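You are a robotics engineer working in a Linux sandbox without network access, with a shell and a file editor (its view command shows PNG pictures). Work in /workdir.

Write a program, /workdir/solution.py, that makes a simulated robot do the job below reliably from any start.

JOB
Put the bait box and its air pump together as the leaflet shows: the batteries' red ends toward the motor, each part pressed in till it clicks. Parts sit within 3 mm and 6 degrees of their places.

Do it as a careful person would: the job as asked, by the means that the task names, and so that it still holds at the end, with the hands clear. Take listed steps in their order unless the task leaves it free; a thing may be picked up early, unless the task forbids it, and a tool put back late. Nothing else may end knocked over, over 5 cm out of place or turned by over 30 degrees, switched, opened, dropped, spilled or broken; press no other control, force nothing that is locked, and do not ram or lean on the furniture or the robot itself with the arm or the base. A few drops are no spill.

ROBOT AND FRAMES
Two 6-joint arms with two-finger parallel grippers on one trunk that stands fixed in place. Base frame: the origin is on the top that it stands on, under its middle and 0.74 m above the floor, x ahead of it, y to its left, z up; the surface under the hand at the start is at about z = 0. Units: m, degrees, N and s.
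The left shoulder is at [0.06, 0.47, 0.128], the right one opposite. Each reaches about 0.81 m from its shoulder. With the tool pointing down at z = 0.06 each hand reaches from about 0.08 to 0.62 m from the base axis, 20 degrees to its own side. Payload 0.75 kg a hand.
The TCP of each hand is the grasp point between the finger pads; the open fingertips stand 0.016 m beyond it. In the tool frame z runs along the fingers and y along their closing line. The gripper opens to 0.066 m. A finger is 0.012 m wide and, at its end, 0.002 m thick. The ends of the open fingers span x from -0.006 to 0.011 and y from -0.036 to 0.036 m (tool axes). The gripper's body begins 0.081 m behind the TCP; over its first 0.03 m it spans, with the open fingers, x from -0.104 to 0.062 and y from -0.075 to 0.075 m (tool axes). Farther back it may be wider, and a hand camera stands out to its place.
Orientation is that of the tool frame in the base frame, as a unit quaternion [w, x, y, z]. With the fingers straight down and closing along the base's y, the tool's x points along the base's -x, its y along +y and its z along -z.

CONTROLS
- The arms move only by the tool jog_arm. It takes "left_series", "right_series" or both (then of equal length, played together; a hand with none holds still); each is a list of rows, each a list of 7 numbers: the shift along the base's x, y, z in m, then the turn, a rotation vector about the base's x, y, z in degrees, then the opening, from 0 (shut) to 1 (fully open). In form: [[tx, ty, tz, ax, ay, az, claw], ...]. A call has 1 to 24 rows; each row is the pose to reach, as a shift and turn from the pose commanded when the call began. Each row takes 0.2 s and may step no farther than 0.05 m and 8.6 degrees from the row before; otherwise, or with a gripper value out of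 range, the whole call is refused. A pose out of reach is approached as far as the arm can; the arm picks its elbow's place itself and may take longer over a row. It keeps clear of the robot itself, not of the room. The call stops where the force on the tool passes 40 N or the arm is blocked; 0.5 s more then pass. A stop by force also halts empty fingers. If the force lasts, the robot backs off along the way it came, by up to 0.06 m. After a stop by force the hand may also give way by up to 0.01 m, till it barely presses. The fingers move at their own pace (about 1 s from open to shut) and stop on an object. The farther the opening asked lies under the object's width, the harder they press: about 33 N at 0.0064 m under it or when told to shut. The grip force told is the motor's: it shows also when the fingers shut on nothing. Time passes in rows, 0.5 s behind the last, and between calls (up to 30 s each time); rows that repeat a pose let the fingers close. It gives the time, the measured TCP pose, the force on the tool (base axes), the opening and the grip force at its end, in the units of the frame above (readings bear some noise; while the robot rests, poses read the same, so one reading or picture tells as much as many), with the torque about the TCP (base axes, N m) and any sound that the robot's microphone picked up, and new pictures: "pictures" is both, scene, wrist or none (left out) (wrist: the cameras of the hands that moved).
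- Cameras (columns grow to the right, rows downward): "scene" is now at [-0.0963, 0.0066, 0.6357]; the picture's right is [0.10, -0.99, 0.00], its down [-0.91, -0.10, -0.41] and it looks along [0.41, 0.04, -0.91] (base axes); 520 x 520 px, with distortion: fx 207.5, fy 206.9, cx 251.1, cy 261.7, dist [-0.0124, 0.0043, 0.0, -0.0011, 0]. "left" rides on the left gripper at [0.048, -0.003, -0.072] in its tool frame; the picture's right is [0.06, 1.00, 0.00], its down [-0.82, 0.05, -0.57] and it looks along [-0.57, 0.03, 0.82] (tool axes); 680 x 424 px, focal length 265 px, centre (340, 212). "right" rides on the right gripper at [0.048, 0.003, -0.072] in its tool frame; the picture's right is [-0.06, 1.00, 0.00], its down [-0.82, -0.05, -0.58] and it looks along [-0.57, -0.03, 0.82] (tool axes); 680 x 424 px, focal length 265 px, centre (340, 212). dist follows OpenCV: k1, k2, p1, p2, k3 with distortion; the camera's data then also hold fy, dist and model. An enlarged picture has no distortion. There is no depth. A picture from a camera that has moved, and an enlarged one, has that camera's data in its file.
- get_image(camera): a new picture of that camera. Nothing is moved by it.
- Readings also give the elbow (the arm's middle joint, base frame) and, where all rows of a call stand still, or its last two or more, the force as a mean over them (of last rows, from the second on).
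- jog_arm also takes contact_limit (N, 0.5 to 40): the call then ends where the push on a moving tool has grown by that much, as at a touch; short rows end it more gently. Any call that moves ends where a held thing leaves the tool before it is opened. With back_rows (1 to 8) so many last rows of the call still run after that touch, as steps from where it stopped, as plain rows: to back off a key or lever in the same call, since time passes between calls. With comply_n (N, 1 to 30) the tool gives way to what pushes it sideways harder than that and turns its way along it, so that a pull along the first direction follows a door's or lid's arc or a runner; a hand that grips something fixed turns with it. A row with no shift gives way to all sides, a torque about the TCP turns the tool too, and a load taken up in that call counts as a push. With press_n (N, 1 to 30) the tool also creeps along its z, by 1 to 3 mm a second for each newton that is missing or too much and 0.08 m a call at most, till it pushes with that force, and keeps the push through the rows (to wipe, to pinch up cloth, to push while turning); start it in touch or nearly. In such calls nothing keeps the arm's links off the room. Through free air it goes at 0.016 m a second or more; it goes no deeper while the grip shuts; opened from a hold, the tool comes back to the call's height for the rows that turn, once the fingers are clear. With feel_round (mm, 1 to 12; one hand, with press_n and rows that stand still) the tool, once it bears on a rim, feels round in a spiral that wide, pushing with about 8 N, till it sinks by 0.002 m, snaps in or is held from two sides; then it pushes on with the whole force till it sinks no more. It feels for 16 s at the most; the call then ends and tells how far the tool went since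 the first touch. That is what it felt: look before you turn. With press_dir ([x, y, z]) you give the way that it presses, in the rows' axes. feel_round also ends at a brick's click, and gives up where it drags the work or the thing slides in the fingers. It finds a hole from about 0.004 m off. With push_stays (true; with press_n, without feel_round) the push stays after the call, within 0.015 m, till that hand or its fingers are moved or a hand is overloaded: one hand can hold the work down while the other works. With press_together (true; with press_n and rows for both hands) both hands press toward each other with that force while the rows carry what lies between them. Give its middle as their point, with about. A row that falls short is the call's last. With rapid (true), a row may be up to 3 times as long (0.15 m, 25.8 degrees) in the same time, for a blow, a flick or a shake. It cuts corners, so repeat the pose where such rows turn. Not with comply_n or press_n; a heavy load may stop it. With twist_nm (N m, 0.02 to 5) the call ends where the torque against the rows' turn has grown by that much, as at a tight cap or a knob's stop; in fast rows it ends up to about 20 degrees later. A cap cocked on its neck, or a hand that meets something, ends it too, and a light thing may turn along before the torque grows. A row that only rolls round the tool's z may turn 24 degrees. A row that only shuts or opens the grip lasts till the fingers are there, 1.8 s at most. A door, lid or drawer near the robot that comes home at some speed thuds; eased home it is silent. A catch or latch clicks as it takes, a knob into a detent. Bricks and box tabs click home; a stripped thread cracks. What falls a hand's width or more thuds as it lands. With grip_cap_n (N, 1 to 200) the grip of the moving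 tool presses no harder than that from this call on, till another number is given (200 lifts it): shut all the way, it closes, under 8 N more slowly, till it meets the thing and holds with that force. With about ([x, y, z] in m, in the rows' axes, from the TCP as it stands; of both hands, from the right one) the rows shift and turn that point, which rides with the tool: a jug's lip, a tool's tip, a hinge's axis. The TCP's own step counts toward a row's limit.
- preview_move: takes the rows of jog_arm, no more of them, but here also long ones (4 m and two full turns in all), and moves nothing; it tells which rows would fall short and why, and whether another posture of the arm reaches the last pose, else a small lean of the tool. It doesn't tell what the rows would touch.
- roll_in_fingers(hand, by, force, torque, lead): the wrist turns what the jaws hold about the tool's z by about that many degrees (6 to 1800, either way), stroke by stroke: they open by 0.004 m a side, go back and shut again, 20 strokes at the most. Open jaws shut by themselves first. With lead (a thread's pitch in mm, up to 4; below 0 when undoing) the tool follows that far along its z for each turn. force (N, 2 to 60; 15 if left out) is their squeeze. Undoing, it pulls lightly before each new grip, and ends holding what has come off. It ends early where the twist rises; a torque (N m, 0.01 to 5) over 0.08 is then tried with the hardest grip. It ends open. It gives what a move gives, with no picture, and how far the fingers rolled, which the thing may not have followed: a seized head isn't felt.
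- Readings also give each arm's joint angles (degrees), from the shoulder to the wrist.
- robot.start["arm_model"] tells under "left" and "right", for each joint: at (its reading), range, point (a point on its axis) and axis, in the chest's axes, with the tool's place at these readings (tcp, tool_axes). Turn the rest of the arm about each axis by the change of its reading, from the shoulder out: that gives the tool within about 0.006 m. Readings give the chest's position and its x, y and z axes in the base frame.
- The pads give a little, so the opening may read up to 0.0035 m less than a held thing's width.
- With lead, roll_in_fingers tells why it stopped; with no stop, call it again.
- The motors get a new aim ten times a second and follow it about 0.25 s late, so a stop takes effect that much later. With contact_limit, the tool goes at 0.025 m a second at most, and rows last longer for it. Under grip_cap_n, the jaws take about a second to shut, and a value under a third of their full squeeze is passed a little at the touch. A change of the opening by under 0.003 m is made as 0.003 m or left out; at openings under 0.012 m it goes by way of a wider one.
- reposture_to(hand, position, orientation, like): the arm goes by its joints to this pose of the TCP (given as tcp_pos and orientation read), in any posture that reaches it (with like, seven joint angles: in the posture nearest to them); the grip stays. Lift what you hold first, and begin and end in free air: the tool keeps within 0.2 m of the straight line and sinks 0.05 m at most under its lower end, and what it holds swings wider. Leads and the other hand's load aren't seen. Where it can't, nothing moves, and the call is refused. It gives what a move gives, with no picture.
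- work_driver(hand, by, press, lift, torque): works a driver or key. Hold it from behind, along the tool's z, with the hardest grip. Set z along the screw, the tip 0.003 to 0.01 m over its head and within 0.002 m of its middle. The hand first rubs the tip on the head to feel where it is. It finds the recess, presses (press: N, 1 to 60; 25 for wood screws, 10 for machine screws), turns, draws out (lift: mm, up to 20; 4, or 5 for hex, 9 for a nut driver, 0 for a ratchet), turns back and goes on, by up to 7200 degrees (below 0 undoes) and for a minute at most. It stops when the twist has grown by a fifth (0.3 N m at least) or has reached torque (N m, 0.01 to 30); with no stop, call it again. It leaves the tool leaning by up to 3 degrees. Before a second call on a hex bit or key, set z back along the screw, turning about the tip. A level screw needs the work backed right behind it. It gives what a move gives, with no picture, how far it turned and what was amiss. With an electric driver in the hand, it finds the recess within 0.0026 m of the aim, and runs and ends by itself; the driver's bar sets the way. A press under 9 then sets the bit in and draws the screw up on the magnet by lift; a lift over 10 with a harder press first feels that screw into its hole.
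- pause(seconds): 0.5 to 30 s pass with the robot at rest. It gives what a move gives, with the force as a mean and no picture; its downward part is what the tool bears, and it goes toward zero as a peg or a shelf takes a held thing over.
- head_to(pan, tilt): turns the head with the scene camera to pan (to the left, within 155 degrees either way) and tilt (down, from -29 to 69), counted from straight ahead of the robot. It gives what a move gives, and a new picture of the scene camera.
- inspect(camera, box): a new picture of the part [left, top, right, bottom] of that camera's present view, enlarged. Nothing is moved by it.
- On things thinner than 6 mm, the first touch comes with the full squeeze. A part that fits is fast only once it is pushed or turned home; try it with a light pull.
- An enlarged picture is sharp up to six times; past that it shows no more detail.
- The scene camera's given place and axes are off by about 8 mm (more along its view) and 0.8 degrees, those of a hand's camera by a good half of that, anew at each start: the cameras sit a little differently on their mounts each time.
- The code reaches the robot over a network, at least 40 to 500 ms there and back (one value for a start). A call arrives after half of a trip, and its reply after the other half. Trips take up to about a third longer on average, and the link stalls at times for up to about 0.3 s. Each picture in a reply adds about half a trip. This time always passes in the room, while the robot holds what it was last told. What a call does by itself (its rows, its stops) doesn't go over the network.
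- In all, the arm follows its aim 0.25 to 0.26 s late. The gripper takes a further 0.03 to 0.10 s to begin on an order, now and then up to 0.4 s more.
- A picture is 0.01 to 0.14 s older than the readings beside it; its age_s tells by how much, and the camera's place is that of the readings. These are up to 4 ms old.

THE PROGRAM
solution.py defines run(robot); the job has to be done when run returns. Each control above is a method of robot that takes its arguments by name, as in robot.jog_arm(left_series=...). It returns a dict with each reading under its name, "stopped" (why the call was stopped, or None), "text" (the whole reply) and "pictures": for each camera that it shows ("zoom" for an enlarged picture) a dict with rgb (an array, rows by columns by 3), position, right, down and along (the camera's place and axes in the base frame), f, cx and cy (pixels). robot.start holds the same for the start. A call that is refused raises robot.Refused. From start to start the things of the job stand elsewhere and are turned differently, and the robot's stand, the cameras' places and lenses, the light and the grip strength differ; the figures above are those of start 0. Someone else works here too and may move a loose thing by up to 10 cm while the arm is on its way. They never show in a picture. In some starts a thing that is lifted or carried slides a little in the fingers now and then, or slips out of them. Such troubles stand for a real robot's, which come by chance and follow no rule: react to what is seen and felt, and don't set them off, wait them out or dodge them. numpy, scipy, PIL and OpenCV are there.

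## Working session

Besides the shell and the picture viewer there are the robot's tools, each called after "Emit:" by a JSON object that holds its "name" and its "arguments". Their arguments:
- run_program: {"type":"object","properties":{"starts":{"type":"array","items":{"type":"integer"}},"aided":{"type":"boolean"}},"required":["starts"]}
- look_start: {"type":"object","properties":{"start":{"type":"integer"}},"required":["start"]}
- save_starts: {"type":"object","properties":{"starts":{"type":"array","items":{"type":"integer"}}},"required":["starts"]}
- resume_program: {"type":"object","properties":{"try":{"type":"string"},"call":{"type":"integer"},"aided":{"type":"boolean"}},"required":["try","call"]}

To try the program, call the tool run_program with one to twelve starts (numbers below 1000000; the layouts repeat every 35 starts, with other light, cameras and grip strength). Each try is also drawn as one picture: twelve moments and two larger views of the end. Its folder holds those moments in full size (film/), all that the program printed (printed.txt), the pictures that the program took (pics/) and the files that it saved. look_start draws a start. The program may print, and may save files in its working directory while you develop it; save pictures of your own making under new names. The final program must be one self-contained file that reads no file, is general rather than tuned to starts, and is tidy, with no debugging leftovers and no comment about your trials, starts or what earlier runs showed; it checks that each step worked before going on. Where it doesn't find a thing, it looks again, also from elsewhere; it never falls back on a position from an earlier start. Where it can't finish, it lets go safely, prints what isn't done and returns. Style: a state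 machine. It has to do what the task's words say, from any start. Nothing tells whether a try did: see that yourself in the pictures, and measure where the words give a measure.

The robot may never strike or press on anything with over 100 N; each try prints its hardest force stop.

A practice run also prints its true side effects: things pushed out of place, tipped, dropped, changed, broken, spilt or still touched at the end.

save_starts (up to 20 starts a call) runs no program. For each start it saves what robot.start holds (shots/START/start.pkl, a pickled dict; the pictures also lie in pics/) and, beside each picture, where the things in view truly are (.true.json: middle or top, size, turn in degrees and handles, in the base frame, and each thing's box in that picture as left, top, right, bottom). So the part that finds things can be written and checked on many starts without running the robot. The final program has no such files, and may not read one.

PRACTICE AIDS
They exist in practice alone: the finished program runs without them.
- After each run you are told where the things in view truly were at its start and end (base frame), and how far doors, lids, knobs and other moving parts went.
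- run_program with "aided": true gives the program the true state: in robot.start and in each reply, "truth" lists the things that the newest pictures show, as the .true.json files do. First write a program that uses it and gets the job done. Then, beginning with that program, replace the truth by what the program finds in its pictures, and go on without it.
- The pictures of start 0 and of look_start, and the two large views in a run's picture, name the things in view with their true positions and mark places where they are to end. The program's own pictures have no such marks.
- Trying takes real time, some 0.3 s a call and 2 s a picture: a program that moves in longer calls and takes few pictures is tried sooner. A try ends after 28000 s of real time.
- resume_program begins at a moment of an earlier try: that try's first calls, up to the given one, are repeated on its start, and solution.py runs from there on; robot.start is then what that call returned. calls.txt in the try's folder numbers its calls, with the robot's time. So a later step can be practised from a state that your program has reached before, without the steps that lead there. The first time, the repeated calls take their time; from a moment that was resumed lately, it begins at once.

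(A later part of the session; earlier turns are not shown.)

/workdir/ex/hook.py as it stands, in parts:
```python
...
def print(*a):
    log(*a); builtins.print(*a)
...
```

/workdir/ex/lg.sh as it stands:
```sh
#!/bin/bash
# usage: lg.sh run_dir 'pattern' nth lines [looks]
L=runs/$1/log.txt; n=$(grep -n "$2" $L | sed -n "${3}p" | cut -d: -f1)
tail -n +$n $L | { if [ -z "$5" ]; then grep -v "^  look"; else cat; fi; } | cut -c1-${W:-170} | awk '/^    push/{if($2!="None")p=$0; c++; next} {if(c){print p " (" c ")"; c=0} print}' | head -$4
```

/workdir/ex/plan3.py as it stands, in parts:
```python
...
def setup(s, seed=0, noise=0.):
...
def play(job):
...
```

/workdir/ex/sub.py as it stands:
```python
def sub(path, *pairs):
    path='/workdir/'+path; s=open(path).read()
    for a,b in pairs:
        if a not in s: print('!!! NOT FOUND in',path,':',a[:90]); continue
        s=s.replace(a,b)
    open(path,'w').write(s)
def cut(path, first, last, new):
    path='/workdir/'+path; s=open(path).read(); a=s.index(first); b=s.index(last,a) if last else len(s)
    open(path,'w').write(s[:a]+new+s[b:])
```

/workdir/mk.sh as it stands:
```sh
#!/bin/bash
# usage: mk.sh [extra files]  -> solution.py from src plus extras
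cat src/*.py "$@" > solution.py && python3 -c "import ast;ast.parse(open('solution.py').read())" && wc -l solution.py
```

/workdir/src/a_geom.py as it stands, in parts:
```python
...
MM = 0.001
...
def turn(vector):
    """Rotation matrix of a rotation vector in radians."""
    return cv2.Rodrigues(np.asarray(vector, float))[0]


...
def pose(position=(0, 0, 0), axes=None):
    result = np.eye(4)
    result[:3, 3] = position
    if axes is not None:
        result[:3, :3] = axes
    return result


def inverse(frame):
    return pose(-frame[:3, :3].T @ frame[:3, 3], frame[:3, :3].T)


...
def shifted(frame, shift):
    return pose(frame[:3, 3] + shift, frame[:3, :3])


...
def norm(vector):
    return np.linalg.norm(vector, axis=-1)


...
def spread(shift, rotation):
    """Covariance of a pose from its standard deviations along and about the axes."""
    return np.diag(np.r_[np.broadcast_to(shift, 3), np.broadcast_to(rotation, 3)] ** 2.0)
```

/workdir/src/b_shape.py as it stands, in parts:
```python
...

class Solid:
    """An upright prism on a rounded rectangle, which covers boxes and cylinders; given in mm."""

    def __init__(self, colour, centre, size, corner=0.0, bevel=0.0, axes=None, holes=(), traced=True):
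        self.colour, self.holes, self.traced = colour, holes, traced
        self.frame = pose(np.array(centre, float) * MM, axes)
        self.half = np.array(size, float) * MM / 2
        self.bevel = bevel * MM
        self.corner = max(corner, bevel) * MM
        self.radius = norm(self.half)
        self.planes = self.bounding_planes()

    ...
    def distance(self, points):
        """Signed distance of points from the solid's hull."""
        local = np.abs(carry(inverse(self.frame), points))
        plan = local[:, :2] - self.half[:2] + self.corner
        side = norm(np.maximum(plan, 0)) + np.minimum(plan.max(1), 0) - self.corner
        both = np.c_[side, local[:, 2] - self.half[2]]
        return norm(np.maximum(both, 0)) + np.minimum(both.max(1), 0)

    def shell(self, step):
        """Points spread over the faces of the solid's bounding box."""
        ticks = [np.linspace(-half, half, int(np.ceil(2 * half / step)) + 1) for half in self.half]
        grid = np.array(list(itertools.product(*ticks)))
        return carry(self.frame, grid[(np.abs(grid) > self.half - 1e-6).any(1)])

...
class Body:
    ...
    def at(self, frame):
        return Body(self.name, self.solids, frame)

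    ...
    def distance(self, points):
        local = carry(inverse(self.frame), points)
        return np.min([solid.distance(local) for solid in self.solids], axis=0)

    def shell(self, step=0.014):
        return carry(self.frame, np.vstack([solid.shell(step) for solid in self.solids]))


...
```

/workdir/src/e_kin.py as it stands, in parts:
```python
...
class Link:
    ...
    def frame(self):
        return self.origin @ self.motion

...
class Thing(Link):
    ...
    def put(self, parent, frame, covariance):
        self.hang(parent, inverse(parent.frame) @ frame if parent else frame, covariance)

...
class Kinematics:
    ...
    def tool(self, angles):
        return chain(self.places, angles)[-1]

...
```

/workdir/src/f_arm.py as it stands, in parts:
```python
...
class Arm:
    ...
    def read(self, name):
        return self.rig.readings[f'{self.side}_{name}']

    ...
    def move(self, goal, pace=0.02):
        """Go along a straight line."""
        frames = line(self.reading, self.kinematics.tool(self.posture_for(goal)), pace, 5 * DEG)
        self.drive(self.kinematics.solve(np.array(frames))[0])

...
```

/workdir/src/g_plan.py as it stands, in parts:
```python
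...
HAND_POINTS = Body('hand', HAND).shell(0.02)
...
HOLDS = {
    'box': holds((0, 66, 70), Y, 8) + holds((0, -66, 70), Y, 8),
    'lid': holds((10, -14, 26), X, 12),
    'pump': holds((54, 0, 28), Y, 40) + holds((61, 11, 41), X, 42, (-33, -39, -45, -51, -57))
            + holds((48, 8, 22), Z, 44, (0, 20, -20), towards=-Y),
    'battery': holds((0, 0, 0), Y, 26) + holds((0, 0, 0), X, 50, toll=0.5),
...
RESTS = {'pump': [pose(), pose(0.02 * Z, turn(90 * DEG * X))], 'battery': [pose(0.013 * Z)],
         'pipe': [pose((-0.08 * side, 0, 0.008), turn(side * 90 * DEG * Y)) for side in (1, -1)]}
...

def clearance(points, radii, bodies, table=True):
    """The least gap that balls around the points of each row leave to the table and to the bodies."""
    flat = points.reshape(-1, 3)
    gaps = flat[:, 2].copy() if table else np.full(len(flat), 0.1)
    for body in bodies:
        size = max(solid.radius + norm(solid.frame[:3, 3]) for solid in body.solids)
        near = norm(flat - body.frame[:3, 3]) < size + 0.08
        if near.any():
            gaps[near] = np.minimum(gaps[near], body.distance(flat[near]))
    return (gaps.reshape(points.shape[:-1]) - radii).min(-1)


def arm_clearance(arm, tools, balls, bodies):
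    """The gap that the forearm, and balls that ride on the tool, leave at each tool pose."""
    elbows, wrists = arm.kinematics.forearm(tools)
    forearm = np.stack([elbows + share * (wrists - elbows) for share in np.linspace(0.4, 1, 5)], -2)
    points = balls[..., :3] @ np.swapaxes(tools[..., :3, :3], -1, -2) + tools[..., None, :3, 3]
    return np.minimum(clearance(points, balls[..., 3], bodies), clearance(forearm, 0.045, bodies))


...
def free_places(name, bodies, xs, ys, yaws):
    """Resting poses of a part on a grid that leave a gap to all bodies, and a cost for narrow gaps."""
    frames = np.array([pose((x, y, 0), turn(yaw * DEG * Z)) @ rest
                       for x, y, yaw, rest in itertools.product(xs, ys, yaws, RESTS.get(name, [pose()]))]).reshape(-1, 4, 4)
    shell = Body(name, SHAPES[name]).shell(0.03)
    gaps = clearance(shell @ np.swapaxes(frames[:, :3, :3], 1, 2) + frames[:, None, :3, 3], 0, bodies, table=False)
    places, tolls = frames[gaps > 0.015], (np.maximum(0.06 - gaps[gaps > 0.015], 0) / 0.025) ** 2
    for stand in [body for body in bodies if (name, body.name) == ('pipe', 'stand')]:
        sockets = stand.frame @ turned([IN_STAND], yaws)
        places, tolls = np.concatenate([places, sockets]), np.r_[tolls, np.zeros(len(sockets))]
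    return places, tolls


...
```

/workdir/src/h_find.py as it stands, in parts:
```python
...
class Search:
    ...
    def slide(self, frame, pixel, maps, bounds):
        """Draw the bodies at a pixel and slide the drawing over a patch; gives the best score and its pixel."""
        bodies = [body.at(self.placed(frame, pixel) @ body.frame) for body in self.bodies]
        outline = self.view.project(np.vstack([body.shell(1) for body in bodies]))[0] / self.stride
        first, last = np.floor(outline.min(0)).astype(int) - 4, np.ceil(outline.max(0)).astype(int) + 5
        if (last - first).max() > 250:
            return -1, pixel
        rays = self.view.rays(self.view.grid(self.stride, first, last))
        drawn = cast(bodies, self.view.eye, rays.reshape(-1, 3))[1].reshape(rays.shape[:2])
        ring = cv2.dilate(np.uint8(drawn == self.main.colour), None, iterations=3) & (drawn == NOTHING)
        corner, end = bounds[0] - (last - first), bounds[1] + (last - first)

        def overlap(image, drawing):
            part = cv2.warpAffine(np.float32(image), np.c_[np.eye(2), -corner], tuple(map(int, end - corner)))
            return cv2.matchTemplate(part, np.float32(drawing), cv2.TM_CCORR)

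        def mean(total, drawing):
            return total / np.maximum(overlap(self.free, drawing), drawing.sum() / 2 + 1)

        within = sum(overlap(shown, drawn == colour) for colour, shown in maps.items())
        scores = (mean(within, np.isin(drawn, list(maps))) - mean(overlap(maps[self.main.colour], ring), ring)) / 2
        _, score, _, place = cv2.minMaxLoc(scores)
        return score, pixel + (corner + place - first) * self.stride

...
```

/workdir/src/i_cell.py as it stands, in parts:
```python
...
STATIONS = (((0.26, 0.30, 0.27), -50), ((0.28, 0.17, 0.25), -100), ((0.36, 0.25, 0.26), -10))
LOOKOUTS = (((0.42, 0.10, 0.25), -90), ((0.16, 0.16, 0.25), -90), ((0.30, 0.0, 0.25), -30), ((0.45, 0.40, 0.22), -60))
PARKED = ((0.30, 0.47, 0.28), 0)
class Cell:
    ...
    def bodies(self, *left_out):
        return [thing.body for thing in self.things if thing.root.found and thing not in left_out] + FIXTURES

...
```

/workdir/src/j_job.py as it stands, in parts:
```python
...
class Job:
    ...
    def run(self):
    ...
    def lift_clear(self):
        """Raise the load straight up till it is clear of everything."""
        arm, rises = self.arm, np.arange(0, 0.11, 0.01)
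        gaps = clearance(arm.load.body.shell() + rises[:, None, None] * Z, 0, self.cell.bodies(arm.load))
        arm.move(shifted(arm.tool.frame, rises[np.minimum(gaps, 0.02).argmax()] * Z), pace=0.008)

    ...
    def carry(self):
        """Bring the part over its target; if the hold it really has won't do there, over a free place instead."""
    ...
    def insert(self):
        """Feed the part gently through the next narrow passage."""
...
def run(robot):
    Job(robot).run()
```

```bash
cd /workdir && (timeout 550 python3 ex/plan3.py 0 0 1 2 3 4 5 6 7 8 9 10 11 12 > /tmp/p1.txt 2>&1 & timeout 550 python3 ex/plan3.py 0 13 14 15 16 17 18 19 20 21 22 23 24 > /tmp/p2.txt 2>&1; wait); cat /tmp/p1.txt /tmp/p2.txt
```

```text
 0 ok   lidL1:0 pumR15:5 batR0:2 batL2:4 covL5:2 pipR0:2 pluR14:1 lid(0.19,0.01,-178) 41s
 1 ok   lidL0:0 pumL21:5 batR0~2 batL3:3 batR15~3 batL4:3 covL0:1 pipR11:4 pluL0:1 lid(0.27,0.05,-11) 74s
 2 ok   lidL0:0 pumR18:4 batR7:5 batR5~3 batL5:2 covL2:1 pipR1:2 pluL1:1 lid(0.26,0.04,-123) 47s
 3 ok   boxL14~0(49,0) lidL1:0 pumR17:4 batL5:5 batR3:5 covL0:1 pipR1~0 pipR4:2 pluL30:1 lid(0.15,0.10,-165) 91s
 4 ok   boxL1~0(125,51) lidL0:0 pumR24~0 pumR18:4 batR3:2 batR3:3 covL1:1 pipR1:1 pluL12:1 lid(0.20,0.02,-105) 67s
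 5 ok   lidL2:1 pumR17:5 batR0:2 batR26~7 batR0:2 covL4~1 covR1:1 pipR0:1 pluL22:2 lid(0.30,-0.04,176) 39s
 6 ok   lidL2:1 pumR22~4 pumR2:0 batL5:2 batL4:4 covL5:2 pipR7:2 pluL0:1 lid(0.34,0.02,-95) 32s
 7 ok   lidL2:1 pumR19~4 pumR0:0 batL9:5 batL18~4 batL5:2 covL2:1 pipR3:1 pluR28:2 lid(0.29,-0.01,-88) 52s
 8 ok   lidL5:2 pumR24~0 pumL23:5 batR3:2 batR1:3 covL2:1 pipR3:1 pluL35:1 lid(0.22,-0.06,-36) 51s
 9 ok   lidL1:0 pumR24~0 pumR18:5 batR0:2 batR0:4 covL2:2 pipR4:2 pluL0:1 lid(0.21,0.05,163) 45s
13 ok   lidL1:0 pumR25~0 pumR17:5 batR0:2 batR0:4 covL7:3 pipR3~0 pipR0:1 pluL21:1 lid(0.19,0.00,180) 81s
14 ok   lidL0:0 pumR25~0 pumL21:4 batL5:2 batR1~2 batL0:2 covL1:1 pipR11:4 pluL0:1 lid(0.20,0.10,-20) 52s
15 ok   lidL2:1 pumR17~6 pumR2:0 batR2:2 batR18~4 batL1:2 covL5:1 pipR3:2 pluR34:2 lid(0.30,0.00,-90) 44s
16 ok   lidL0~0 lidR6:2 pumR24~0 pumR19~4 pumR0:0 batR2:2 batR2:4 covL1~0 covR5:2 pipR2:1 pluR14:1 lid(0.40,-0.08,-106) 58s
17 ok   lidL0:1 pumR27~1 pumR18~4 pumR1:0 batR1:2 batR0:6 covL0:1 pipR1:1 pluL0:1 lid(0.18,-0.01,-86) 56s
18 ok   boxL15~0(59,-6) lidL2:1 pumR25~0 pumR15:5 batL5:2 batR18~4 batR1:2 covL5:2 pipR0:1 pluL0:1 lid(0.27,-0.03,-105) 115s
19 ok   boxL0~0(160,69) lidL2:0 pumR19:4 batR1:2 batR3:3 covL5:2 pipR3:1 pluL0:1 lid(0.22,-0.03,-120) 68s
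```

```bash
cd /workdir && cat > ex/t41.py <<'EOF'
exec(open('/workdir/ex/plan3.py').read().split("if sys.argv[0]")[0])
import cProfile,pstats
job=setup(1); print(len(HAND_POINTS), HOLDS['lid'][0].balls.shape)
cProfile.run('print(play(job))','/tmp/prof'); pstats.Stats('/tmp/prof').sort_stats('cumtime').print_stats(16)
EOF
python3 ex/t41.py | cut -c1-150 | tail -28
```

```text
322 (482, 4)
(['lidL0:0', 'pumL21:5', 'batR0~2', 'batL3:3', 'batR15~3', 'batL4:3', 'covL0:1', 'pipR11:4', 'pluL0:1'], True)
Tue Dec 29 12:45:10 2026    /tmp/prof

         1945374 function calls (1944646 primitive calls) in 43.778 seconds

   Ordered by: cumulative time
   List reduced from 171 to 16 due to restriction <16>

   ncalls  tottime  percall  cumtime  percall filename:lineno(function)
        1    0.000    0.000   43.778   43.778 {built-in method builtins.exec}
        1    0.000    0.000   43.778   43.778 <string>:1(<module>)
        1    0.001    0.001   43.778   43.778 <string>:13(play)
       10    0.001    0.000   43.635    4.363 src/j_job.py:186(choose)
       18    0.006    0.000   42.398    2.355 src/g_plan.py:164(next_transfer)
      677    3.495    0.005   41.840    0.062 src/g_plan.py:85(clearance)
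      221    0.089    0.000   39.323    0.178 src/g_plan.py:120(effort)
      334    0.261    0.001   38.175    0.114 src/g_plan.py:97(arm_clearance)
     5840    0.099    0.000   34.235    0.006 src/b_shape.py:142(distance)
    18519    5.002    0.000   32.261    0.002 src/b_shape.py:52(distance)
   130731   24.894    0.000   24.894    0.000 {method 'reduce' of 'numpy.ufunc' objects}
       54    0.003    0.000   19.661    0.364 src/g_plan.py:166(<genexpr>)
        1    0.001    0.001   19.256   19.256 src/g_plan.py:220(best_site)
        1    0.001    0.001   18.023   18.023 src/g_plan.py:210(rehearsal)
    37462    0.044    0.000   14.839    0.000 {method 'max' of 'numpy.ndarray' objects}
```

```bash
cd /workdir && python3 - <<'EOF'
import sys; sys.path.insert(0,'/workdir/ex')
from sub import *
cut('src/b_shape.py','        local = np.abs(carry(inverse(self.frame), points))','    def shell(self, step):','''        x, y, z = (np.abs(carry(inverse(self.frame), points)) - self.half).T
        return past_corner(past_corner(x + self.corner, y + self.corner) - self.corner, z)

''')
sub('src/b_shape.py',('class Solid:','''def past_corner(first, second):
    """Signed distance from a square corner, given the distances beyond its two faces."""
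    return np.hypot(np.maximum(first, 0), np.maximum(second, 0)) + np.minimum(np.maximum(first, second), 0)


class Solid:'''),
("""        self.radius = norm(self.half)
""","""        self.radius, self.corners = norm(self.half), self.shell(1)
"""),
("""    def shell(self, step=0.014):
""","""    def corners(self):
        return carry(self.frame, np.vstack([solid.corners for solid in self.solids]))

    def shell(self, step=0.014):
"""))
cut('src/g_plan.py','def clearance(','def arm_clearance(','''def clearance(points, radii, bodies, table=True, ample=0.04):
    """The least gap, up to an ample one, that balls round the points of each row leave to the table and the bodies."""
    flat, reach = points.reshape(-1, 3), ample + np.max(radii)
    x, y, z = flat.T.copy()
    gaps = z.copy() if table else np.full(len(flat), reach)
    for body in bodies:
        low, high = body.corners().min(0) - reach, body.corners().max(0) + reach
        near = np.nonzero((x > low[0]) & (x < high[0]) & (y > low[1]) & (y < high[1]) & (z < high[2]))[0]
        if len(near):
            gaps[near] = np.minimum(gaps[near], body.distance(flat[near]))
    return np.minimum((gaps.reshape(points.shape[:-1]) - radii).min(-1), ample)


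''')
sub('src/g_plan.py',("0, bodies, table=False)","0, bodies, table=False, ample=0.06)"))
sub('src/h_find.py',("body.shell(1)","body.corners()"))
sub('src/i_cell.py',("LOOKOUTS = (((0.42, 0.10, 0.25), -90), ((0.16, 0.16, 0.25), -90), ((0.30, 0.0, 0.25), -30), ((0.45, 0.40, 0.22), -60))",
"LOOKOUTS = (((0.45, 0.30, 0.22), -90), ((0.16, 0.16, 0.25), -90), ((0.26, 0.10, 0.23), -50), ((0.45, 0.40, 0.22), -30))"))
EOF
python3 ex/t41.py | cut -c1-150 | tail -28
```

```text
322 (482, 4)
(['lidL0:0', 'pumL21:5', 'batR0~2', 'batL3:3', 'batR15~3', 'batL4:3', 'covL0:1', 'pipR11:4', 'pluL0:1'], True)
Tue Dec 29 12:45:27 2026    /tmp/prof

         1041230 function calls (1040502 primitive calls) in 5.519 seconds

   Ordered by: cumulative time
   List reduced from 174 to 16 due to restriction <16>

   ncalls  tottime  percall  cumtime  percall filename:lineno(function)
        1    0.000    0.000    5.519    5.519 {built-in method builtins.exec}
        1    0.000    0.000    5.519    5.519 <string>:1(<module>)
        1    0.001    0.001    5.519    5.519 <string>:13(play)
       10    0.001    0.000    5.452    0.545 src/j_job.py:186(choose)
       18    0.006    0.000    5.100    0.283 src/g_plan.py:165(next_transfer)
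      221    0.073    0.000    4.769    0.022 src/g_plan.py:121(effort)
      677    0.636    0.001    3.841    0.006 src/g_plan.py:85(clearance)
      334    0.224    0.001    3.800    0.011 src/g_plan.py:98(arm_clearance)
     3622    0.024    0.000    2.616    0.001 src/b_shape.py:144(distance)
    14192    0.472    0.000    2.275    0.000 src/b_shape.py:57(distance)
        1    0.000    0.000    2.091    2.091 src/g_plan.py:221(best_site)
       54    0.002    0.000    1.781    0.033 src/g_plan.py:167(<genexpr>)
        1    0.001    0.001    1.742    1.742 src/g_plan.py:211(rehearsal)
    28384    1.200    0.000    1.200    0.000 src/b_shape.py:10(past_corner)
      424    0.132    0.000    0.832    0.002 src/g_plan.py:106(strain)
      758    0.238    0.000    0.799    0.001 src/e_kin.py:130(solve)
```

```bash
cd /workdir && python3 - <<'EOF'
import sys; sys.path.insert(0,'/workdir/ex')
from sub import *
sub('src/j_job.py',("""0, self.cell.bodies(arm.load))
        arm.move(shifted(arm.tool.frame, rises[np.minimum(gaps, 0.02).argmax()] * Z), pace=0.008)""","""0, self.cell.bodies(arm.load), ample=0.02)
        arm.move(shifted(arm.tool.frame, rises[gaps.argmax()] * Z), pace=0.008)"""))
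EOF
cat > ex/t42.py <<'EOF'
exec(open('/workdir/ex/plan3.py').read().split("if sys.argv[0]")[0])
for s in map(int,sys.argv[1:]):
    job=setup(s); cell=job.cell; row,ok=play(job); print('%2d'%s,ok,' '.join(row)); rs=np.random.default_rng(s); out=[]
    for k in range(4):
        while True:
            f=pose(cell.stand.frame[:3,3]*[1,1,0]+np.r_[rs.normal(size=2)*0.07,0],turn(rs.uniform(0,6.28)*Z))@RESTS['pipe'][k%2]
            if clearance(cell.pipe.body.at(f).shell()[None],0,cell.bodies(cell.pipe),table=False)[0]>0.003: break
        cell.pipe.put(None,f,spread(0,0)); cell.pipe.seated=False
        row,ok=play(job); out.append(('' if ok else 'FAIL(%d,%d) '%tuple(carry(f,(0,.02,.1))[:2]/MM))+' '.join(row[:4]))
    print('     ',' | '.join(out),flush=True)
EOF
export OMP_NUM_THREADS=1 OPENBLAS_NUM_THREADS=1; (timeout 550 python3 ex/t42.py 0 1 2 3 4 5 6 7 8 9 10 11 12 > /tmp/p1.txt 2>&1 & timeout 550 python3 ex/t42.py 13 14 15 16 17 18 19 20 21 22 23 24 > /tmp/p2.txt 2>&1; wait); cat /tmp/p1.txt /tmp/p2.txt
```

```text
 0 True lidL1:0 pumR15:5 batR0:2 batL2:4 covL5:2 pipR0:2 pluR14:1
      pipR31~14 pipR4:1 | pipR21~5 pipR16~14 pipR4:1 | pipR31~14 pipR4:1 | pipR20~5 pipR16~14 pipR4:1
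 1 True lidL0:0 pumL21:5 batR0~2 batL3:3 batR15~3 batL4:3 covL0:1 pipR11:4 pluL0:1
      pipR32~5 pipL28:16 | FAIL(183,-316)  | pipR32~5 pipL28:16 | pipR20~5 pipR19~13 pipR7:4
 2 True lidL0:0 pumR18:4 batR7:5 batR5~3 batL5:2 covL2:1 pipR1:2 pluL1:1
      pipR31~14 pipR4:2 | FAIL(182,-346)  | pipR32~5 pipL28:16 | pipR16:15
 3 True boxL14~0(49,0) lidL1:0 pumR17:4 batL5:5 batR3:5 covL0:1 pipR1~0 pipR4:2 pluL30:1
      pipR28~14 pipR4:2 | FAIL(584,-238)  | pipL28:17 | pipR16~13 pipR4:2
 4 True boxL1~0(125,51) lidL0:0 pumR24~0 pumR18:4 batR3:2 batR3:3 covL1:1 pipR1:1 pluL12:1
      pipR30~14 pipR1:1 | pipR20~5 pipR16~14 pipR1:1 | pipR32~5 pipL28:16 | pipR19~14 pipR1:1
 5 True lidL2:1 pumR17:5 batR0:2 batR26~7 batR0:2 covL4~1 covR1:1 pipR0:1 pluL22:2
      pipR32~5 pipR31~13 pipR0:1 | pipR20~5 pipR19:14 | pipR32~5 pipR31~13 pipR0:1 | pipR20~5 pipR19:14
 6 True lidL2:1 pumR22~4 pumR2:0 batL5:2 batL4:4 covL5:2 pipR7:2 pluL0:1
      pipR32~5 pipL28:15 | FAIL(452,-351)  | pipR28~14 pipR7:2 | pipR21~5 pipR16:14
 7 True lidL2:1 pumR19~4 pumR0:0 batL9:5 batL18~4 batL5:2 covL2:1 pipR3:1 pluR28:2
      pipR32~5 pipL28:16 | pipR22~6 pipR16:14 | pipR31~14 pipR2:1 | pipR21~5 pipR16:14
 8 True lidL5:2 pumR24~0 pumL23:5 batR3:2 batR1:3 covL2:1 pipR3:1 pluL35:1
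      pipR28:15 | pipR19:14 | pipR32~5 pipR28:15 | pipR19:14
 9 True lidL1:0 pumR24~0 pumR18:5 batR0:2 batR0:4 covL2:2 pipR4:2 pluL0:1
      pipR31~13 pipR4:1 | pipR25~6 pipL18:14 | pipR31~14 pipR4:1 | pipR19~14 pipR4:1
10 True lidL0:0 pumR19~4 pumR1:0 batR1:2 batR7:4 covL1:1 pipR6:2 pluL0:1
      pipR28~14 pipR0:1 | pipR16:15 | pipR32~5 pipR31~14 pipR0:1 | pipR16:16
11 True lidL0:0 pumR18~4 pumL0:0 batL0:2 batR0~2 batL1:2 covL0:1 pipR11:4 pluL1:1
      pipR32~5 pipL28:15 | pipR21~5 pipR16~14 pipR11:4 | pipR32~5 pipL28:15 | pipR20~5 pipR19~14 pipR11:4
12 True boxR15~0(22,21) lidL1:0 pumR17:4 batR0:2 batR14~3 batR2:2 covL0:2 pipR1:2 pluR35:2
      pipR28~14 pipR5:1 | pipR19~14 pipR4:1 | pipR34~6 pipL28:15 | pipR21~5 pipR19~14 pipR4:1
13 True lidL1:0 pumR25~0 pumR17:5 batR0:2 batR0:4 covL7:3 pipR3~0 pipR0:1 pluL21:1
      pipR31~15 pipR0:1 | pipR19~14 pipR0:1 | pipR32~6 pipR31~14 pipR0:1 | pipR19~14 pipR0:1
14 True lidL0:0 pumR25~0 pumL21:4 batL5:2 batR1~2 batL0:2 covL1:1 pipR11:4 pluL0:1
      pipR32~5 pipL28:16 | pipR16~14 pipR11:4 | pipR28~14 pipR11:4 | pipR19~15 pipR11:4
15 True lidL2:1 pumR17~6 pumR2:0 batR2:2 batR18~4 batL1:2 covL5:1 pipR3:2 pluR34:2
      pipR32~5 pipL28:16 | pipR19:15 | pipR28~14 pipR2:1 | pipR19:15
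16 True lidL0~0 lidR6:2 pumR24~0 pumR19~4 pumR0:0 batR2:2 batR2:4 covL1~0 covR5:2 pipR2:1 pluR14:1
      pipR34~6 pipR31~14 pipR3:1 | pipR16:16 | pipR32~5 pipR31~14 pipR3:1 | pipR16:14
17 True lidL0:1 pumR27~1 pumR18~4 pumR1:0 batR1:2 batR0:6 covL0:1 pipR1:1 pluL0:1
      pipR28~13 pipR1:1 | pipR20~5 pipR16:15 | pipR31~14 pipR1:1 | pipR19:16
18 True boxL15~0(59,-6) lidL2:1 pumR25~0 pumR15:5 batL5:2 batR18~4 batR1:2 covL5:2 pipR0:1 pluL0:1
      pipR32~5 pipL28:15 | FAIL(636,-314)  | pipR32~5 pipL28:15 | pipR21~5 pipR16:16
19 True boxL0~0(160,69) lidL2:0 pumR19:4 batR1:2 batR3:3 covL5:2 pipR3:1 pluL0:1
      pipR30~15 pipR0:1 | pipR21~5 pipR16:15 | pipR28~14 pipR1:1 | pipR21~5 pipR16:15
20 True lidL4:0 pumR24~0 pumL21:5 batR5:3 batL15~3 batL1:2 covL0:1 pipR6:2 pluL54:1
      pipR31:17 | pipR21~5 pipR16~14 pipR6:2 | pipR33~5 pipR28:15 | pipR21~5 pipR16~14 pipR6:2
21 True lidL5:1 pumR25~0 pumL21:4 batR0~2 batL1:2 batR5~2 batL5:2 covL5:1 pipR7:3 pluL45:1
      pipR28:15 | pipR19~14 pipR6:3 | pipR28:17 | pipR19~14 pipR6:3
22 True boxL1~0(97,-33) lidL1:0 pumR25~0 pumL21:4 batL3:3 batL0:4 covL0:1 pipR6:2 pluL0:1
      pipR32~5 pipL28:15 | pipR16:14 | pipR32~5 pipL28:15 | pipR16:14
23 True lidL9:2 pumL21:5 batR1:1 batR1:2 covL5:2 pipR3:1 pluL5:1
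      pipR28:15 | pipR21~5 pipR16:14 | pipR32~5 pipR28:15 | pipR21~5 pipR16:14
24 True boxL1~0(42,-43) lidL0:0 pumR25~0 pumR18:6 batR5:4 batL7:5 covL5:1 pipR4:3 pluL41:1
      pipR32~5 pipR31~14 pipR4:2 | pipR20~5 pipL19:14 | pipR31~14 pipR4:2 | pipR19~14 pipR4:2
```

```bash
cd /workdir && ./mk.sh ex/hook.py
```

```text
2019 solution.py
```

Emit:
{"name": "run_program", "arguments": {"starts": [1,3,5,7,12,15,16,17], "aided": true}}

```text
start 1: the program ran to its end; ended at 619 s after 565 calls; force stops 0; side effects: none; picture: runs/018_start1/film.png
truly, at the start (base frame, m): bait box middle [0.268, 0.05, 0.043], turned 169.0 degrees; bait box lid middle [0.135, 0.281, 0.019], turned 13.0 degrees; air pump middle [0.106, -0.173, 0.02], turned 136.0 degrees; battery middle [0.266, -0.082, 0.013], turned -34.0 degrees; battery middle [0.336, -0.116, 0.013], turned -77.0 degrees; battery cover middle [0.354, 0.352, 0.017], turned 32.0 degrees; air pipe middle [0.316, -0.303, 0.077], turned -75.0 degrees; hatch plug middle [0.093, -0.019, 0.015], turned 103.0 degrees; bait box leaflet middle [0.532, 0.021, 0.133], turned -88.0 degrees; parts stand middle [0.269, -0.263, 0.025], turned -75.0 degrees
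truly, at the end (base frame, m): bait box middle [0.265, 0.05, 0.043], turned 169.0 degrees; bait box lid middle [0.265, 0.05, 0.097], turned -11.0 degrees; air pump middle [0.272, 0.087, 0.12], turned -10.0 degrees; battery cover middle [0.25, 0.091, 0.119], turned 169.0 degrees; air pipe middle [0.327, 0.043, 0.094], turned -9.0 degrees; hatch plug middle [0.209, 0.034, 0.1], turned -29.0 degrees; parts stand middle [0.268, -0.265, 0.025], turned -75.0 degrees
All parts are clicked in.
| lid(l0) search | pump(l21) press | battery(r0) set_down | battery(l2) | battery(r17) set_down refit+ | battery(l4) | cover(l1) | pipe(r11) refit- refit- refit- refit+ refit- refit- refit- refit- | plug(l30) press finish calls 565

start 3: the program ran to its end; ended at 729 s after 640 calls; force stops 0; side effects: none; picture: runs/018_start3/film.png
truly, at the start (base frame, m): bait box middle [0.171, 0.145, 0.043], turned 15.0 degrees; bait box lid middle [0.316, 0.411, 0.019], turned 131.0 degrees; air pump middle [0.144, -0.232, 0.02], turned -109.0 degrees; battery middle [0.156, -0.02, 0.013], turned 73.0 degrees; battery middle [0.374, -0.072, 0.013], turned 9.0 degrees; battery cover middle [0.364, 0.202, 0.017], turned -25.0 degrees; air pipe middle [0.364, -0.225, 0.077], turned -71.0 degrees; hatch plug middle [0.282, -0.007, 0.015], turned 77.0 degrees; bait box leaflet middle [0.554, 0.0, 0.133], turned -91.0 degrees; parts stand middle [0.314, -0.189, 0.025], turned -71.0 degrees
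truly, at the end (base frame, m): bait box middle [0.142, 0.194, 0.043], turned 16.0 degrees; bait box lid middle [0.142, 0.193, 0.097], turned -164.0 degrees; air pump middle [0.153, 0.157, 0.12], turned -164.0 degrees; battery cover middle [0.174, 0.163, 0.119], turned 16.0 degrees; air pipe middle [0.085, 0.172, 0.094], turned -163.0 degrees; hatch plug middle [0.185, 0.233, 0.1], turned -58.0 degrees; parts stand middle [0.314, -0.196, 0.025], turned -72.0 degrees
All parts are clicked in.
| box(l0) set_down | lid(l1) search | pump(r18) press | battery(l1) | battery(r0) set_down | battery(l1) | cover(l1) catch18 catch18 catch19 | pipe(r1) set_down !the pipe does not come down! recover set_down !the pipe does not come down! recover set_down | pipe(r13) | plug(l21) finish calls 640

start 5: the program ran to its end; ended at 701 s after 629 calls; force stops 0; side effects: none; picture: runs/018_start5/film.png
truly, at the start (base frame, m): bait box middle [0.305, -0.041, 0.043], turned -4.0 degrees; bait box lid middle [0.137, 0.2, 0.019], turned -108.0 degrees; air pump middle [0.082, -0.161, 0.02], turned 29.0 degrees; battery middle [0.23, -0.219, 0.013], turned 111.0 degrees; battery middle [0.467, -0.093, 0.013], turned -175.0 degrees; battery cover middle [0.575, 0.292, 0.017], turned 36.0 degrees; air pipe middle [0.406, -0.307, 0.077], turned -107.0 degrees; hatch plug middle [0.34, 0.162, 0.015], turned -15.0 degrees; parts stand middle [0.386, -0.249, 0.025], turned -107.0 degrees; bait box leaflet middle [0.633, -0.066, 0.133], turned -94.0 degrees
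truly, at the end (base frame, m): bait box middle [0.306, -0.034, 0.043], turned -3.0 degrees; bait box lid middle [0.306, -0.034, 0.097], turned 177.0 degrees; air pump middle [0.305, -0.072, 0.12], turned 177.0 degrees; battery cover middle [0.327, -0.073, 0.119], turned -2.0 degrees; air pipe middle [0.245, -0.036, 0.094], turned 178.0 degrees; hatch plug middle [0.36, -0.011, 0.1], turned 163.0 degrees; parts stand middle [0.387, -0.25, 0.025], turned -106.0 degrees
All parts are clicked in.
| lid(l2) press | pump(r17) refit- refit- search | pump(r17) press | battery(r0) | battery(r23) set_down refit- refit+ | battery(r0) | cover(l4) set_down | cover(r1) | pipe(r0) press | plug(l22) press finish calls 629

start 7: the program ran to its end; ended at 1078 s after 786 calls; force stops 0; side effects: none; picture: runs/018_start7/film.png
truly, at the start (base frame, m): bait box middle [0.293, -0.008, 0.043], turned -88.0 degrees; bait box lid middle [0.278, 0.303, 0.019], turned 94.0 degrees; air pump middle [0.172, -0.208, 0.02], turned 23.0 degrees; battery middle [0.164, -0.015, 0.013], turned -55.0 degrees; battery middle [0.466, 0.051, 0.013], turned 44.0 degrees; battery cover middle [0.459, 0.198, 0.017], turned -175.0 degrees; air pipe middle [0.407, -0.238, 0.077], turned -62.0 degrees; hatch plug middle [0.492, -0.029, 0.015], turned 76.0 degrees; parts stand middle [0.353, -0.211, 0.025], turned -62.0 degrees; bait box leaflet middle [0.65, 0.039, 0.133], turned -92.0 degrees
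truly, at the end (base frame, m): bait box middle [0.437, -0.407, 0.052], turned 178.0 degrees; bait box lid middle [0.442, -0.407, 0.107], turned 178.0 degrees; air pump middle [0.443, -0.445, 0.129], turned 178.0 degrees; battery cover middle [0.465, -0.446, 0.126], turned -2.0 degrees; air pipe middle [0.451, -0.278, 0.008], turned 9.0 degrees; hatch plug middle [0.492, -0.029, 0.015], turned 76.0 degrees; parts stand middle [0.352, -0.45, 0.025], turned -102.0 degrees
Not clicked in: pipe, plug. Last trouble: the box is not found.
| lid(l2) | pump(r19) set_down | pump(r2) | battery(l9) | battery(l18) set_down refit+ | battery(l5) | cover(l5) refit- refit- !the cover has moved! recover search | cover(l5) | pipe(r3) refit- press press | pipe(r2) search search search search search search search search finish set_down refit- refit- finish calls 786

start 12: the program ran to its end; ended at 691 s after 633 calls; force stops 0; side effects: none; picture: runs/018_start12/film.png
truly, at the start (base frame, m): bait box middle [0.222, 0.022, 0.043], turned -7.0 degrees; bait box lid middle [0.176, 0.257, 0.019], turned 66.0 degrees; air pump middle [0.22, -0.244, 0.02], turned 85.0 degrees; battery middle [0.391, -0.121, 0.013], turned 171.0 degrees; battery middle [0.251, -0.107, 0.013], turned 32.0 degrees; battery cover middle [0.411, 0.128, 0.017], turned -152.0 degrees; air pipe middle [0.449, -0.294, 0.077], turned -71.0 degrees; hatch plug middle [0.43, -0.041, 0.015], turned 75.0 degrees; parts stand middle [0.399, -0.258, 0.025], turned -71.0 degrees; bait box leaflet middle [0.649, 0.04, 0.133], turned -90.0 degrees
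truly, at the end (base frame, m): bait box middle [0.197, 0.03, 0.043], turned 15.0 degrees; bait box lid middle [0.197, 0.03, 0.097], turned -165.0 degrees; air pump middle [0.207, -0.007, 0.12], turned -165.0 degrees; battery cover middle [0.228, -0.001, 0.119], turned -165.0 degrees; air pipe middle [0.138, 0.01, 0.094], turned -164.0 degrees; hatch plug middle [0.24, 0.068, 0.1], turned 92.0 degrees; parts stand middle [0.402, -0.257, 0.025], turned -69.0 degrees
All parts are clicked in.
| box(r14) set_down | lid(l1) press | pump(r17) press | battery(r0) catch22 catch23 | battery(r14) set_down refit+ | battery(r2) | cover(l1) catch18 | pipe(r1) press | plug(r2) finish calls 633

start 15: the program ran to its end; ended at 734 s after 554 calls; force stops 0; side effects: none; picture: runs/018_start15/film.png
truly, at the start (base frame, m): bait box middle [0.296, 0.001, 0.043], turned -90.0 degrees; bait box lid middle [0.306, 0.269, 0.019], turned -167.0 degrees; air pump middle [0.111, -0.232, 0.02], turned -93.0 degrees; battery middle [0.556, -0.247, 0.013], turned 127.0 degrees; battery middle [0.123, -0.046, 0.013], turned -150.0 degrees; battery cover middle [0.417, 0.472, 0.017], turned 140.0 degrees; air pipe middle [0.353, -0.244, 0.077], turned -76.0 degrees; hatch plug middle [0.485, -0.123, 0.015], turned 35.0 degrees; parts stand middle [0.307, -0.204, 0.025], turned -76.0 degrees
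truly, at the end (base frame, m): bait box middle [0.293, 0.003, 0.043], turned -89.0 degrees; bait box lid middle [0.293, 0.003, 0.097], turned -89.0 degrees; air pump middle [0.331, 0.003, 0.12], turned -89.0 degrees; battery cover middle [0.33, 0.025, 0.119], turned -89.0 degrees; air pipe middle [0.298, -0.058, 0.094], turned -89.0 degrees; hatch plug middle [0.266, 0.054, 0.1], turned 66.0 degrees; parts stand middle [0.308, -0.203, 0.025], turned -75.0 degrees
All parts are clicked in.
| lid(l2) | pump(r15) !the right arm would fall short! recover | pump(r24) set_down | pump(r18) set_down | pump(r3) press | battery(l1) | battery(r18) set_down refit+ | battery(r2) | cover(l5) | pipe(r3) | plug(r44) finish calls 554

start 16: the program ran to its end; ended at 44 s after 27 calls; force stops 0; side effects: none; picture: runs/018_start16/film.png
truly, at the start (base frame, m): bait box middle [0.396, -0.079, 0.043], turned 74.0 degrees; bait box lid middle [0.263, 0.214, 0.019], turned 3.0 degrees; air pump middle [0.064, -0.159, 0.02], turned -9.0 degrees; battery middle [0.57, -0.304, 0.013], turned 175.0 degrees; battery middle [0.262, -0.215, 0.013], turned -82.0 degrees; battery cover middle [0.53, 0.297, 0.017], turned 73.0 degrees; air pipe middle [0.377, -0.379, 0.077], turned -108.0 degrees; hatch plug middle [0.187, -0.02, 0.015], turned 141.0 degrees; parts stand middle [0.359, -0.32, 0.025], turned -108.0 degrees
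truly, at the end (base frame, m): bait box middle [0.396, -0.079, 0.043], turned 74.0 degrees; bait box lid middle [0.263, 0.214, 0.019], turned 3.0 degrees; air pump middle [0.064, -0.159, 0.02], turned -9.0 degrees; battery middle [0.57, -0.304, 0.013], turned 175.0 degrees; battery middle [0.262, -0.215, 0.013], turned -82.0 degrees; battery cover middle [0.53, 0.297, 0.017], turned 73.0 degrees; air pipe middle [0.377, -0.379, 0.077], turned -108.0 degrees; hatch plug middle [0.187, -0.02, 0.015], turned 141.0 degrees; parts stand middle [0.359, -0.32, 0.025], turned -108.0 degrees
Not clicked in: lid, pump, battery, battery, cover, pipe, plug. Last trouble: no hand can bring the lid to its place.
finish calls 27

start 17: the program ran to its end; ended at 1315 s after 946 calls; force stops 0; side effects: none; picture: runs/018_start17/film.png
truly, at the start (base frame, m): bait box middle [0.178, -0.01, 0.043], turned 94.0 degrees; bait box lid middle [0.201, 0.293, 0.019], turned 76.0 degrees; air pump middle [0.415, -0.12, 0.02], turned 126.0 degrees; battery middle [0.065, -0.207, 0.013], turned 161.0 degrees; battery middle [0.322, -0.371, 0.013], turned 47.0 degrees; battery cover middle [0.379, 0.093, 0.017], turned 21.0 degrees; air pipe middle [0.307, -0.287, 0.077], turned -104.0 degrees; hatch plug middle [0.357, 0.267, 0.015], turned 167.0 degrees; parts stand middle [0.285, -0.23, 0.025], turned -104.0 degrees
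truly, at the end (base frame, m): bait box middle [0.176, -0.015, 0.043], turned 93.0 degrees; bait box lid middle [0.176, -0.015, 0.097], turned -87.0 degrees; air pump middle [0.214, -0.013, 0.12], turned -87.0 degrees; battery cover middle [0.213, 0.009, 0.119], turned -87.0 degrees; air pipe middle [0.172, -0.157, 0.07], turned -96.0 degrees; hatch plug middle [0.357, 0.267, 0.015], turned 167.0 degrees; parts stand middle [0.285, -0.23, 0.025], turned -104.0 degrees
Not clicked in: pipe, plug. Last trouble: the pipe is not found.
| lid(l0) !the left arm stopped in row 5 (left hand): the held thing left the too! recover search | lid(l0) | pump(r24) !the right arm stopped in row 6 (right hand): the held thing left the t! recover search | pump(r1) press | battery(r1) | battery(r1) set_down | battery(r1) !the right arm stopped in row 5 (right hand): the held thing left the t! recover search | battery(r1) !the right arm stopped in row 5 (right hand): the held thing left the t! recover search | battery(r1) set_down | battery(r1) set_down | battery(r3) | cover(l4) press | pipe(r1) !the right arm stopped in row 5 (right hand): the held thing left the t! recover search search search search search search search search finish calls 946
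```

```bash
cd /workdir && W=190 ex/lg.sh 018_start7 '== TAKE pipe' 1 75 1
```

```text
== TAKE pipe right call 380 t 546 
  hold 3 from [ 382 -258    8]/[ -2   1 -62] to [275 -68  23]/[  1   0 -87] seat
  look 96 right: box 1.00/164 d1.1,0.1 x1; lid 1.00/136 d0.5,0.2 x0; pump 0.75/72 d1.2,0.2 x3; pipe 1.00/152 d0.6,0.1 x0
  look 97 right: NO-box 0.56/108 d0.1,0.0 x0; lid 1.00/92 d0.3,0.0 x0; pipe 0.97/120 d0.3,0.1 x0
  settle 1 [-3.6 -1.1 15.5  0.1  0.1  0.2] -> [-0.4 -0.9 -0.5 -0.   0.1 -0.4]
  settle 1 [-4.2 -2.9 19.  -0.   0.1 -0.4] -> [-0.6 -0.1  0.8  0.1 -0.3  0.3]
  look 98 right: box 1.00/208 d0.2,0.1 x0; lid 1.00/120 d0.3,0.0 x0; pump 0.93/56 d0.7,0.0 x0; plug 0.98/236 d1.0,0.2 x1
  refit pipe None [0. 0. 0. 0. 0. 0.]
  look 99 right: 
  look 100 scene: pipe 0.94/394 d5.3,1.2 x0
== CARRY pipe right call 393 t 567 
  look 101 right: lid 1.00/60 d0.1,0.0 x0; pump 1.00/48 d0.3,0.0 x0; cove 1.00/156 d0.5,0.3 x0; pipe 1.00/54 d0.7,0.2 x0
  look 102 scene: box 0.98/334 d2.1,0.0 x0; lid 1.00/721 d0.2,0.0 x0; pump 0.97/266 d0.8,0.1 x1; cove 0.98/369 d2.0,0.0 x0; plug 1.00/222 d1.7,0.0 x0; pipe 0.93/356 d2.6,0.5 x1
  misfit [-3.7  0.7 94.4] [ 0.7 -0.6 -0.1] in hand [-0.  -1.3  0.  -0.6  0.4  0.2] w 0.0129
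== INSERT pipe right call 397 t 572 
  settle 2 [-0.8  3.3 11.4 -0.5 -0.7 -0.1] -> [ 0.5 -0.6 -0.9 -0.   0.1 -0.2]
  look 103 right: lid 1.00/64 d0.3,0.1 x0; pump 0.78/56 d0.3,0.0 x0; cove 1.00/208 d1.3,0.7 x2; pipe 1.00/58 d0.0,0.0 x0
  look 104 scene: box 0.98/336 d2.1,0.0 x0; lid 1.00/698 d0.2,0.0 x0; pump 0.98/252 d0.5,0.1 x0; cove 0.99/372 d2.8,0.1 x0; plug 0.98/224 d1.4,0.0 x0; pipe 0.93/357 d0.7,0.2 x0
  misfit [ 0.4  1.6 82. ] [-0.3  0.  -0.1] in hand [ 0.  -1.7  0.1 -0.5  0.4  0.2] w 0.0129
  settle 2 [ 0.5 -0.7  7.   0.   0.4 -0.1] -> [-0.3  0.1  0.3  0.  -0.1  0.2]
    push 1.6 [-0.3  0.  -2.  -0.2  0.1 -0. ] [7.7, 14.3, 4.2] 0.0129 (10)
  look 105 right: lid 1.00/73 d0.2,0.2 x0; pump 0.83/185 d0.3,0.1 x0; cove 1.00/312 d0.4,0.1 x0; pipe 0.88/50 d1.3,0.6 x0
  misfit [-0.   0.3 55.7] [-0.6 -0.2 -0.1] in hand [ 0.  -1.8  0.4  0.1  0.4  0.1] w 0.0129
== INSERT pipe right call 414 t 591 
  settle 2 [-0.5 -0.2 31.6 -0.3  0.6 -0.1] -> [-0.6  0.1  0.7  0.2 -0.   0.3]
  look 106 right: lid 0.96/80 d0.4,0.0 x0; pump 0.94/245 d0.7,0.1 x1; cove 1.00/273 d0.6,0.1 x0; pipe 0.94/54 d1.4,0.5 x0
  look 107 scene: box 0.97/326 d2.0,0.0 x0; lid 0.99/687 d0.1,0.1 x0; pump 0.97/192 d0.9,0.0 x2; cove 0.99/380 d1.8,0.0 x0; plug 0.97/100 d1.1,0.0 x0; pipe 0.93/210 d3.7,1.2 x0
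  misfit [-0.4  0.  24.6] [0.7 0.2 0.2] in hand [ 0.  -1.7  0.3 -0.5  0.4  0.2] w 0.0129
  settle 6 [-0.4  0.3  8.7  0.2 -0.7  0.2] -> [-0.4  0.1 -0.2 -0.1  0.2 -0.1]
    push 4.3 [ 0.4 -1.2 -0.4  0.  -0.1 -0.2] [2.1, 2.6, 4.3] 0.0129 (8)
  look 108 right: lid 1.00/77 d0.8,0.2 x0; pump 0.94/215 d0.3,0.2 x0; cove 1.00/195 d0.8,0.1 x0; pipe 1.00/57 d2.3,0.8 x0
  misfit [0.6 1.1 4.5] [-0.7  0.1  0.4] in hand [ 0.  -1.6  0.2  0.3  0.4  0.1] w 0.0129
== INSERT pipe right call 433 t 612 
== PUSH pipe right call 433 t 612 
    push 26 [ 0.5 -0.9 -0.2  0.2 -0.3  0.2] [2.2, 3.7, 20.5] 0.0129 (14)
  look 109 right: lid 0.96/75 d0.3,0.2 x0; pump 1.00/219 d0.4,0.2 x0; cove 1.00/185 d0.6,0.0 x0; pipe 1.00/57 d0.6,0.3 x0
  misfit [0.8 0.6 0.2] [0.5 0.3 0.3] in hand [ 0.  -1.6  0.2  0.1  0.4 -0. ] w 0.0129
== CHECK pipe right call 451 t 634 
  look 110 right: lid 1.00/104 d0.3,0.0 x0; pump 0.99/304 d0.4,0.1 x0; cove 1.00/324 d0.1,0.1 x0; plug 0.97/232 d1.0,0.1 x1; AGAIN; pipe 1.00/160 d2.4,1.1 x0
  look 111 scene: box 0.97/324 d1.8,0.1 x0; lid 0.99/682 d0.1,0.0 x0; pump 0.98/248 d0.5,0.1 x0; cove 0.97/375 d1.3,0.1 x0; plug 0.94/140 d1.3,0.0 x0; AGAIN; pipe 0.94/269 d1.9,0.5 x0
  checked False False [ 0.6 -1.7 -1.2] [ 4.6 -0.1  2. ]
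  TRUTH bait box [292  -4  43] y-87 t0; bait box lid [292  -4  97] y-87 t0; air pump [330  -2 120] y-87 t0; battery [330  -8 115] y-87 t2; battery [327  47 115] y-88 t63; battery cover [329 
== PRESS pipe right call 453 t 634 
  look 112 right: lid 0.99/464 d1.4,0.2 x1; pump 1.00/128 d0.9,0.1 x1; cove 0.99/288 d0.4,0.1 x0; plug 0.98/192 d0.6,0.1 x0; pipe 1.00/244 d2.6,1.1 x3
  settle 2 [ 0.8 -2.3 31.1  0.2  3.5 -0.4] -> [-0.6  0.4 -0.4  0.  -0.1  0.1]
  settle 1 [-0.6  0.4 13.6  0.  -0.1  0.1] -> [-0.1 -0.4  1.5  0.2 -0.1 -0.3]
    push 34 [ 2.1 -3.8  1.  -0.6 -0.4  0.1] [-1.0, -1.5, 27.1] 0.0 (19)
== CHECK pipe right call 481 t 672 
  look 113 right: lid 0.98/492 d1.0,0.2 x0; pump 0.94/120 d1.2,0.1 x1; cove 0.99/292 d0.3,0.1 x0; plug 0.96/172 d0.7,0.0 x0; AGAIN; pipe 1.00/248 d0.4,0.2 x0
  look 114 scene: box 0.98/326 d1.9,0.0 x0; lid 0.99/690 d0.1,0.0 x0; pump 0.99/258 d0.5,0.1 x0; cove 0.99/382 d1.1,0.1 x0; plug 0.93/221 d1.9,0.0 x0; pipe 0.99/272 d1.8,0.5 x2
  checked False False [-0.7 -1.9 -0.7] [ 5.9 -0.1 -2.7]
  TRUTH bait box [292  -4  43] y-87 t0; bait box lid [292  -4  97] y-87 t0; air pump [330  -2 120] y-87 t0; battery [330  -8 115] y-87 t2; battery [327  47 115] y-88 t63; battery cover [329 
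== PRESS pipe right call 483 t 672 
  look 115 right: lid 0.92/344 d0.6,0.1 x0; pump 0.72/156 d0.3,0.1 x0; cove 0.80/146 d1.1,0.3 x7; plug 0.92/48 d0.3,0.0 x0; pipe 0.83/160 d0.9,0.1 x1
  settle 1 [ 0.5  0.2 30.9 -2.8  1.3  0.2] -> [-0.5 -0.6 -1.1 -0.2 -0.1 -0.1]
  settle 1 [-0.5 -0.6 12.9 -0.2 -0.1 -0.1] -> [-0.3 -0.7 -0.2  0.2 -0.1  0.2]
    push 34 [ 2.3 -2.7  0.2 -0.2 -0.6 -0.1] [-0.2, -0.5, 29.6] 0.0 (18)
== CHECK pipe right call 510 t 710 
  look 116 right: lid 0.95/356 d0.4,0.1 x0; pump 0.83/220 d0.8,0.3 x3; cove 0.60/108 d0.4,0.1 x0; plug 0.89/96 d0.5,0.0 x0; AGAIN; pipe 0.88/204 d0.8,0.3 x0
  look 117 scene: box 0.98/328 d2.0,0.2 x1; lid 0.99/690 d0.1,0.1 x0; pump 0.99/258 d0.4,0.1 x1; cove 1.00/387 d1.1,0.0 x0; plug 0.97/231 d2.2,0.0 x0; pipe 0.96/281 d6.2,2.6 x10
  checked False False [-1.4 -1.6 -1.9] [ 4.6  0.6 -7.2]
  TRUTH bait box [292  -4  43] y-87 t0; bait box lid [292  -4  97] y-87 t0; air pump [330  -2 120] y-87 t0; battery [330  -8 115] y-87 t2; battery [327  47 115] y-88 t63; battery cover [329 
== CHOOSE pipe right call 512 t 710 
== TAKE pipe right call 512 t 710 
  hold 2 from [284 -59  18]/[  5  -3 -94] to [274 -68  24]/[  1   0 -87] seat
  look 118 right: lid 0.99/508 d0.4,0.1 x0; pump 0.74/216 d0.2,0.1 x0; NO-cove 0.58/172 d0.5,0.3 x6; pipe 1.00/188 d0.7,0.2 x0
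  look 119 right: lid 0.99/357 d0.3,0.1 x0; pump 1.00/143 d0.3,0.1 x0; cove 0.96/231 d0.1,0.1 x0; pipe 0.91/156 d1.0,0.4 x0
  settle 1 [-5.8 -0.2 13.  -0.3  0.8 -0.2] -> [-0.5 -0.9 -0.5  0.4 -0.3  0.1]
  settle 5 [-7.6 -0.8 18.2  0.4 -0.3  0.1] -> [ 0.3  0.4 -1.1  0.1 -0.   0.1]
  look 120 right: NO-lid 0.04/12 d0.7,0.1 x0; NO-pump 0.00/0 d0.1,0.0 x0; NO-cove 0.10/24 d0.5,0.1 x0; AGAIN; pipe 0.95/144 d3.7,1.8 x0
== CARRY pipe right call 528 t 737 
  look 121 right: NO-lid 0.05/20 d1.4,0.2 x1; NO-pump 0.03/8 d0.3,0.0 x0; NO-cove 0.02/8 d0.5,0.1 x0; AGAIN; pipe 0.88/148 d1.3,0.7 x0
  look 122 scene: NO-box 0.09/30 d11.8,0.1 x11; NO-lid 0.04/21 d1.7,0.0 x0; NO-pump 0.01/3 d0.1,0.0 x0; NO-cove 0.02/6 d0.4,0.0 x0; NO-plug 0.43/98 d1.2,0.0 x0; pipe 0.63/211 d1.3,0.4 x0
  look 123 right: NO-lid 0.30/64 d20.1,4.3 x12; NO-pump 0.37/124 d14.8,12.6 x13; NO-cove 0.10/20 d17.7,5.4 x8; pipe 0.85/140 d0.2,0.0 x0
  look 124 scene: NO-box 0.37/144 d30.1,9.0 x28; NO-lid 0.25/176 d7.8,10.3 x12; NO-pump 0.25/85 d21.4,9.9 x15; NO-cove 0.21/37 d18.7,1.6 x8; NO-plug 0.41/94 d1.2,0.0 x0; pipe 0.63/211 d0.8,0
```

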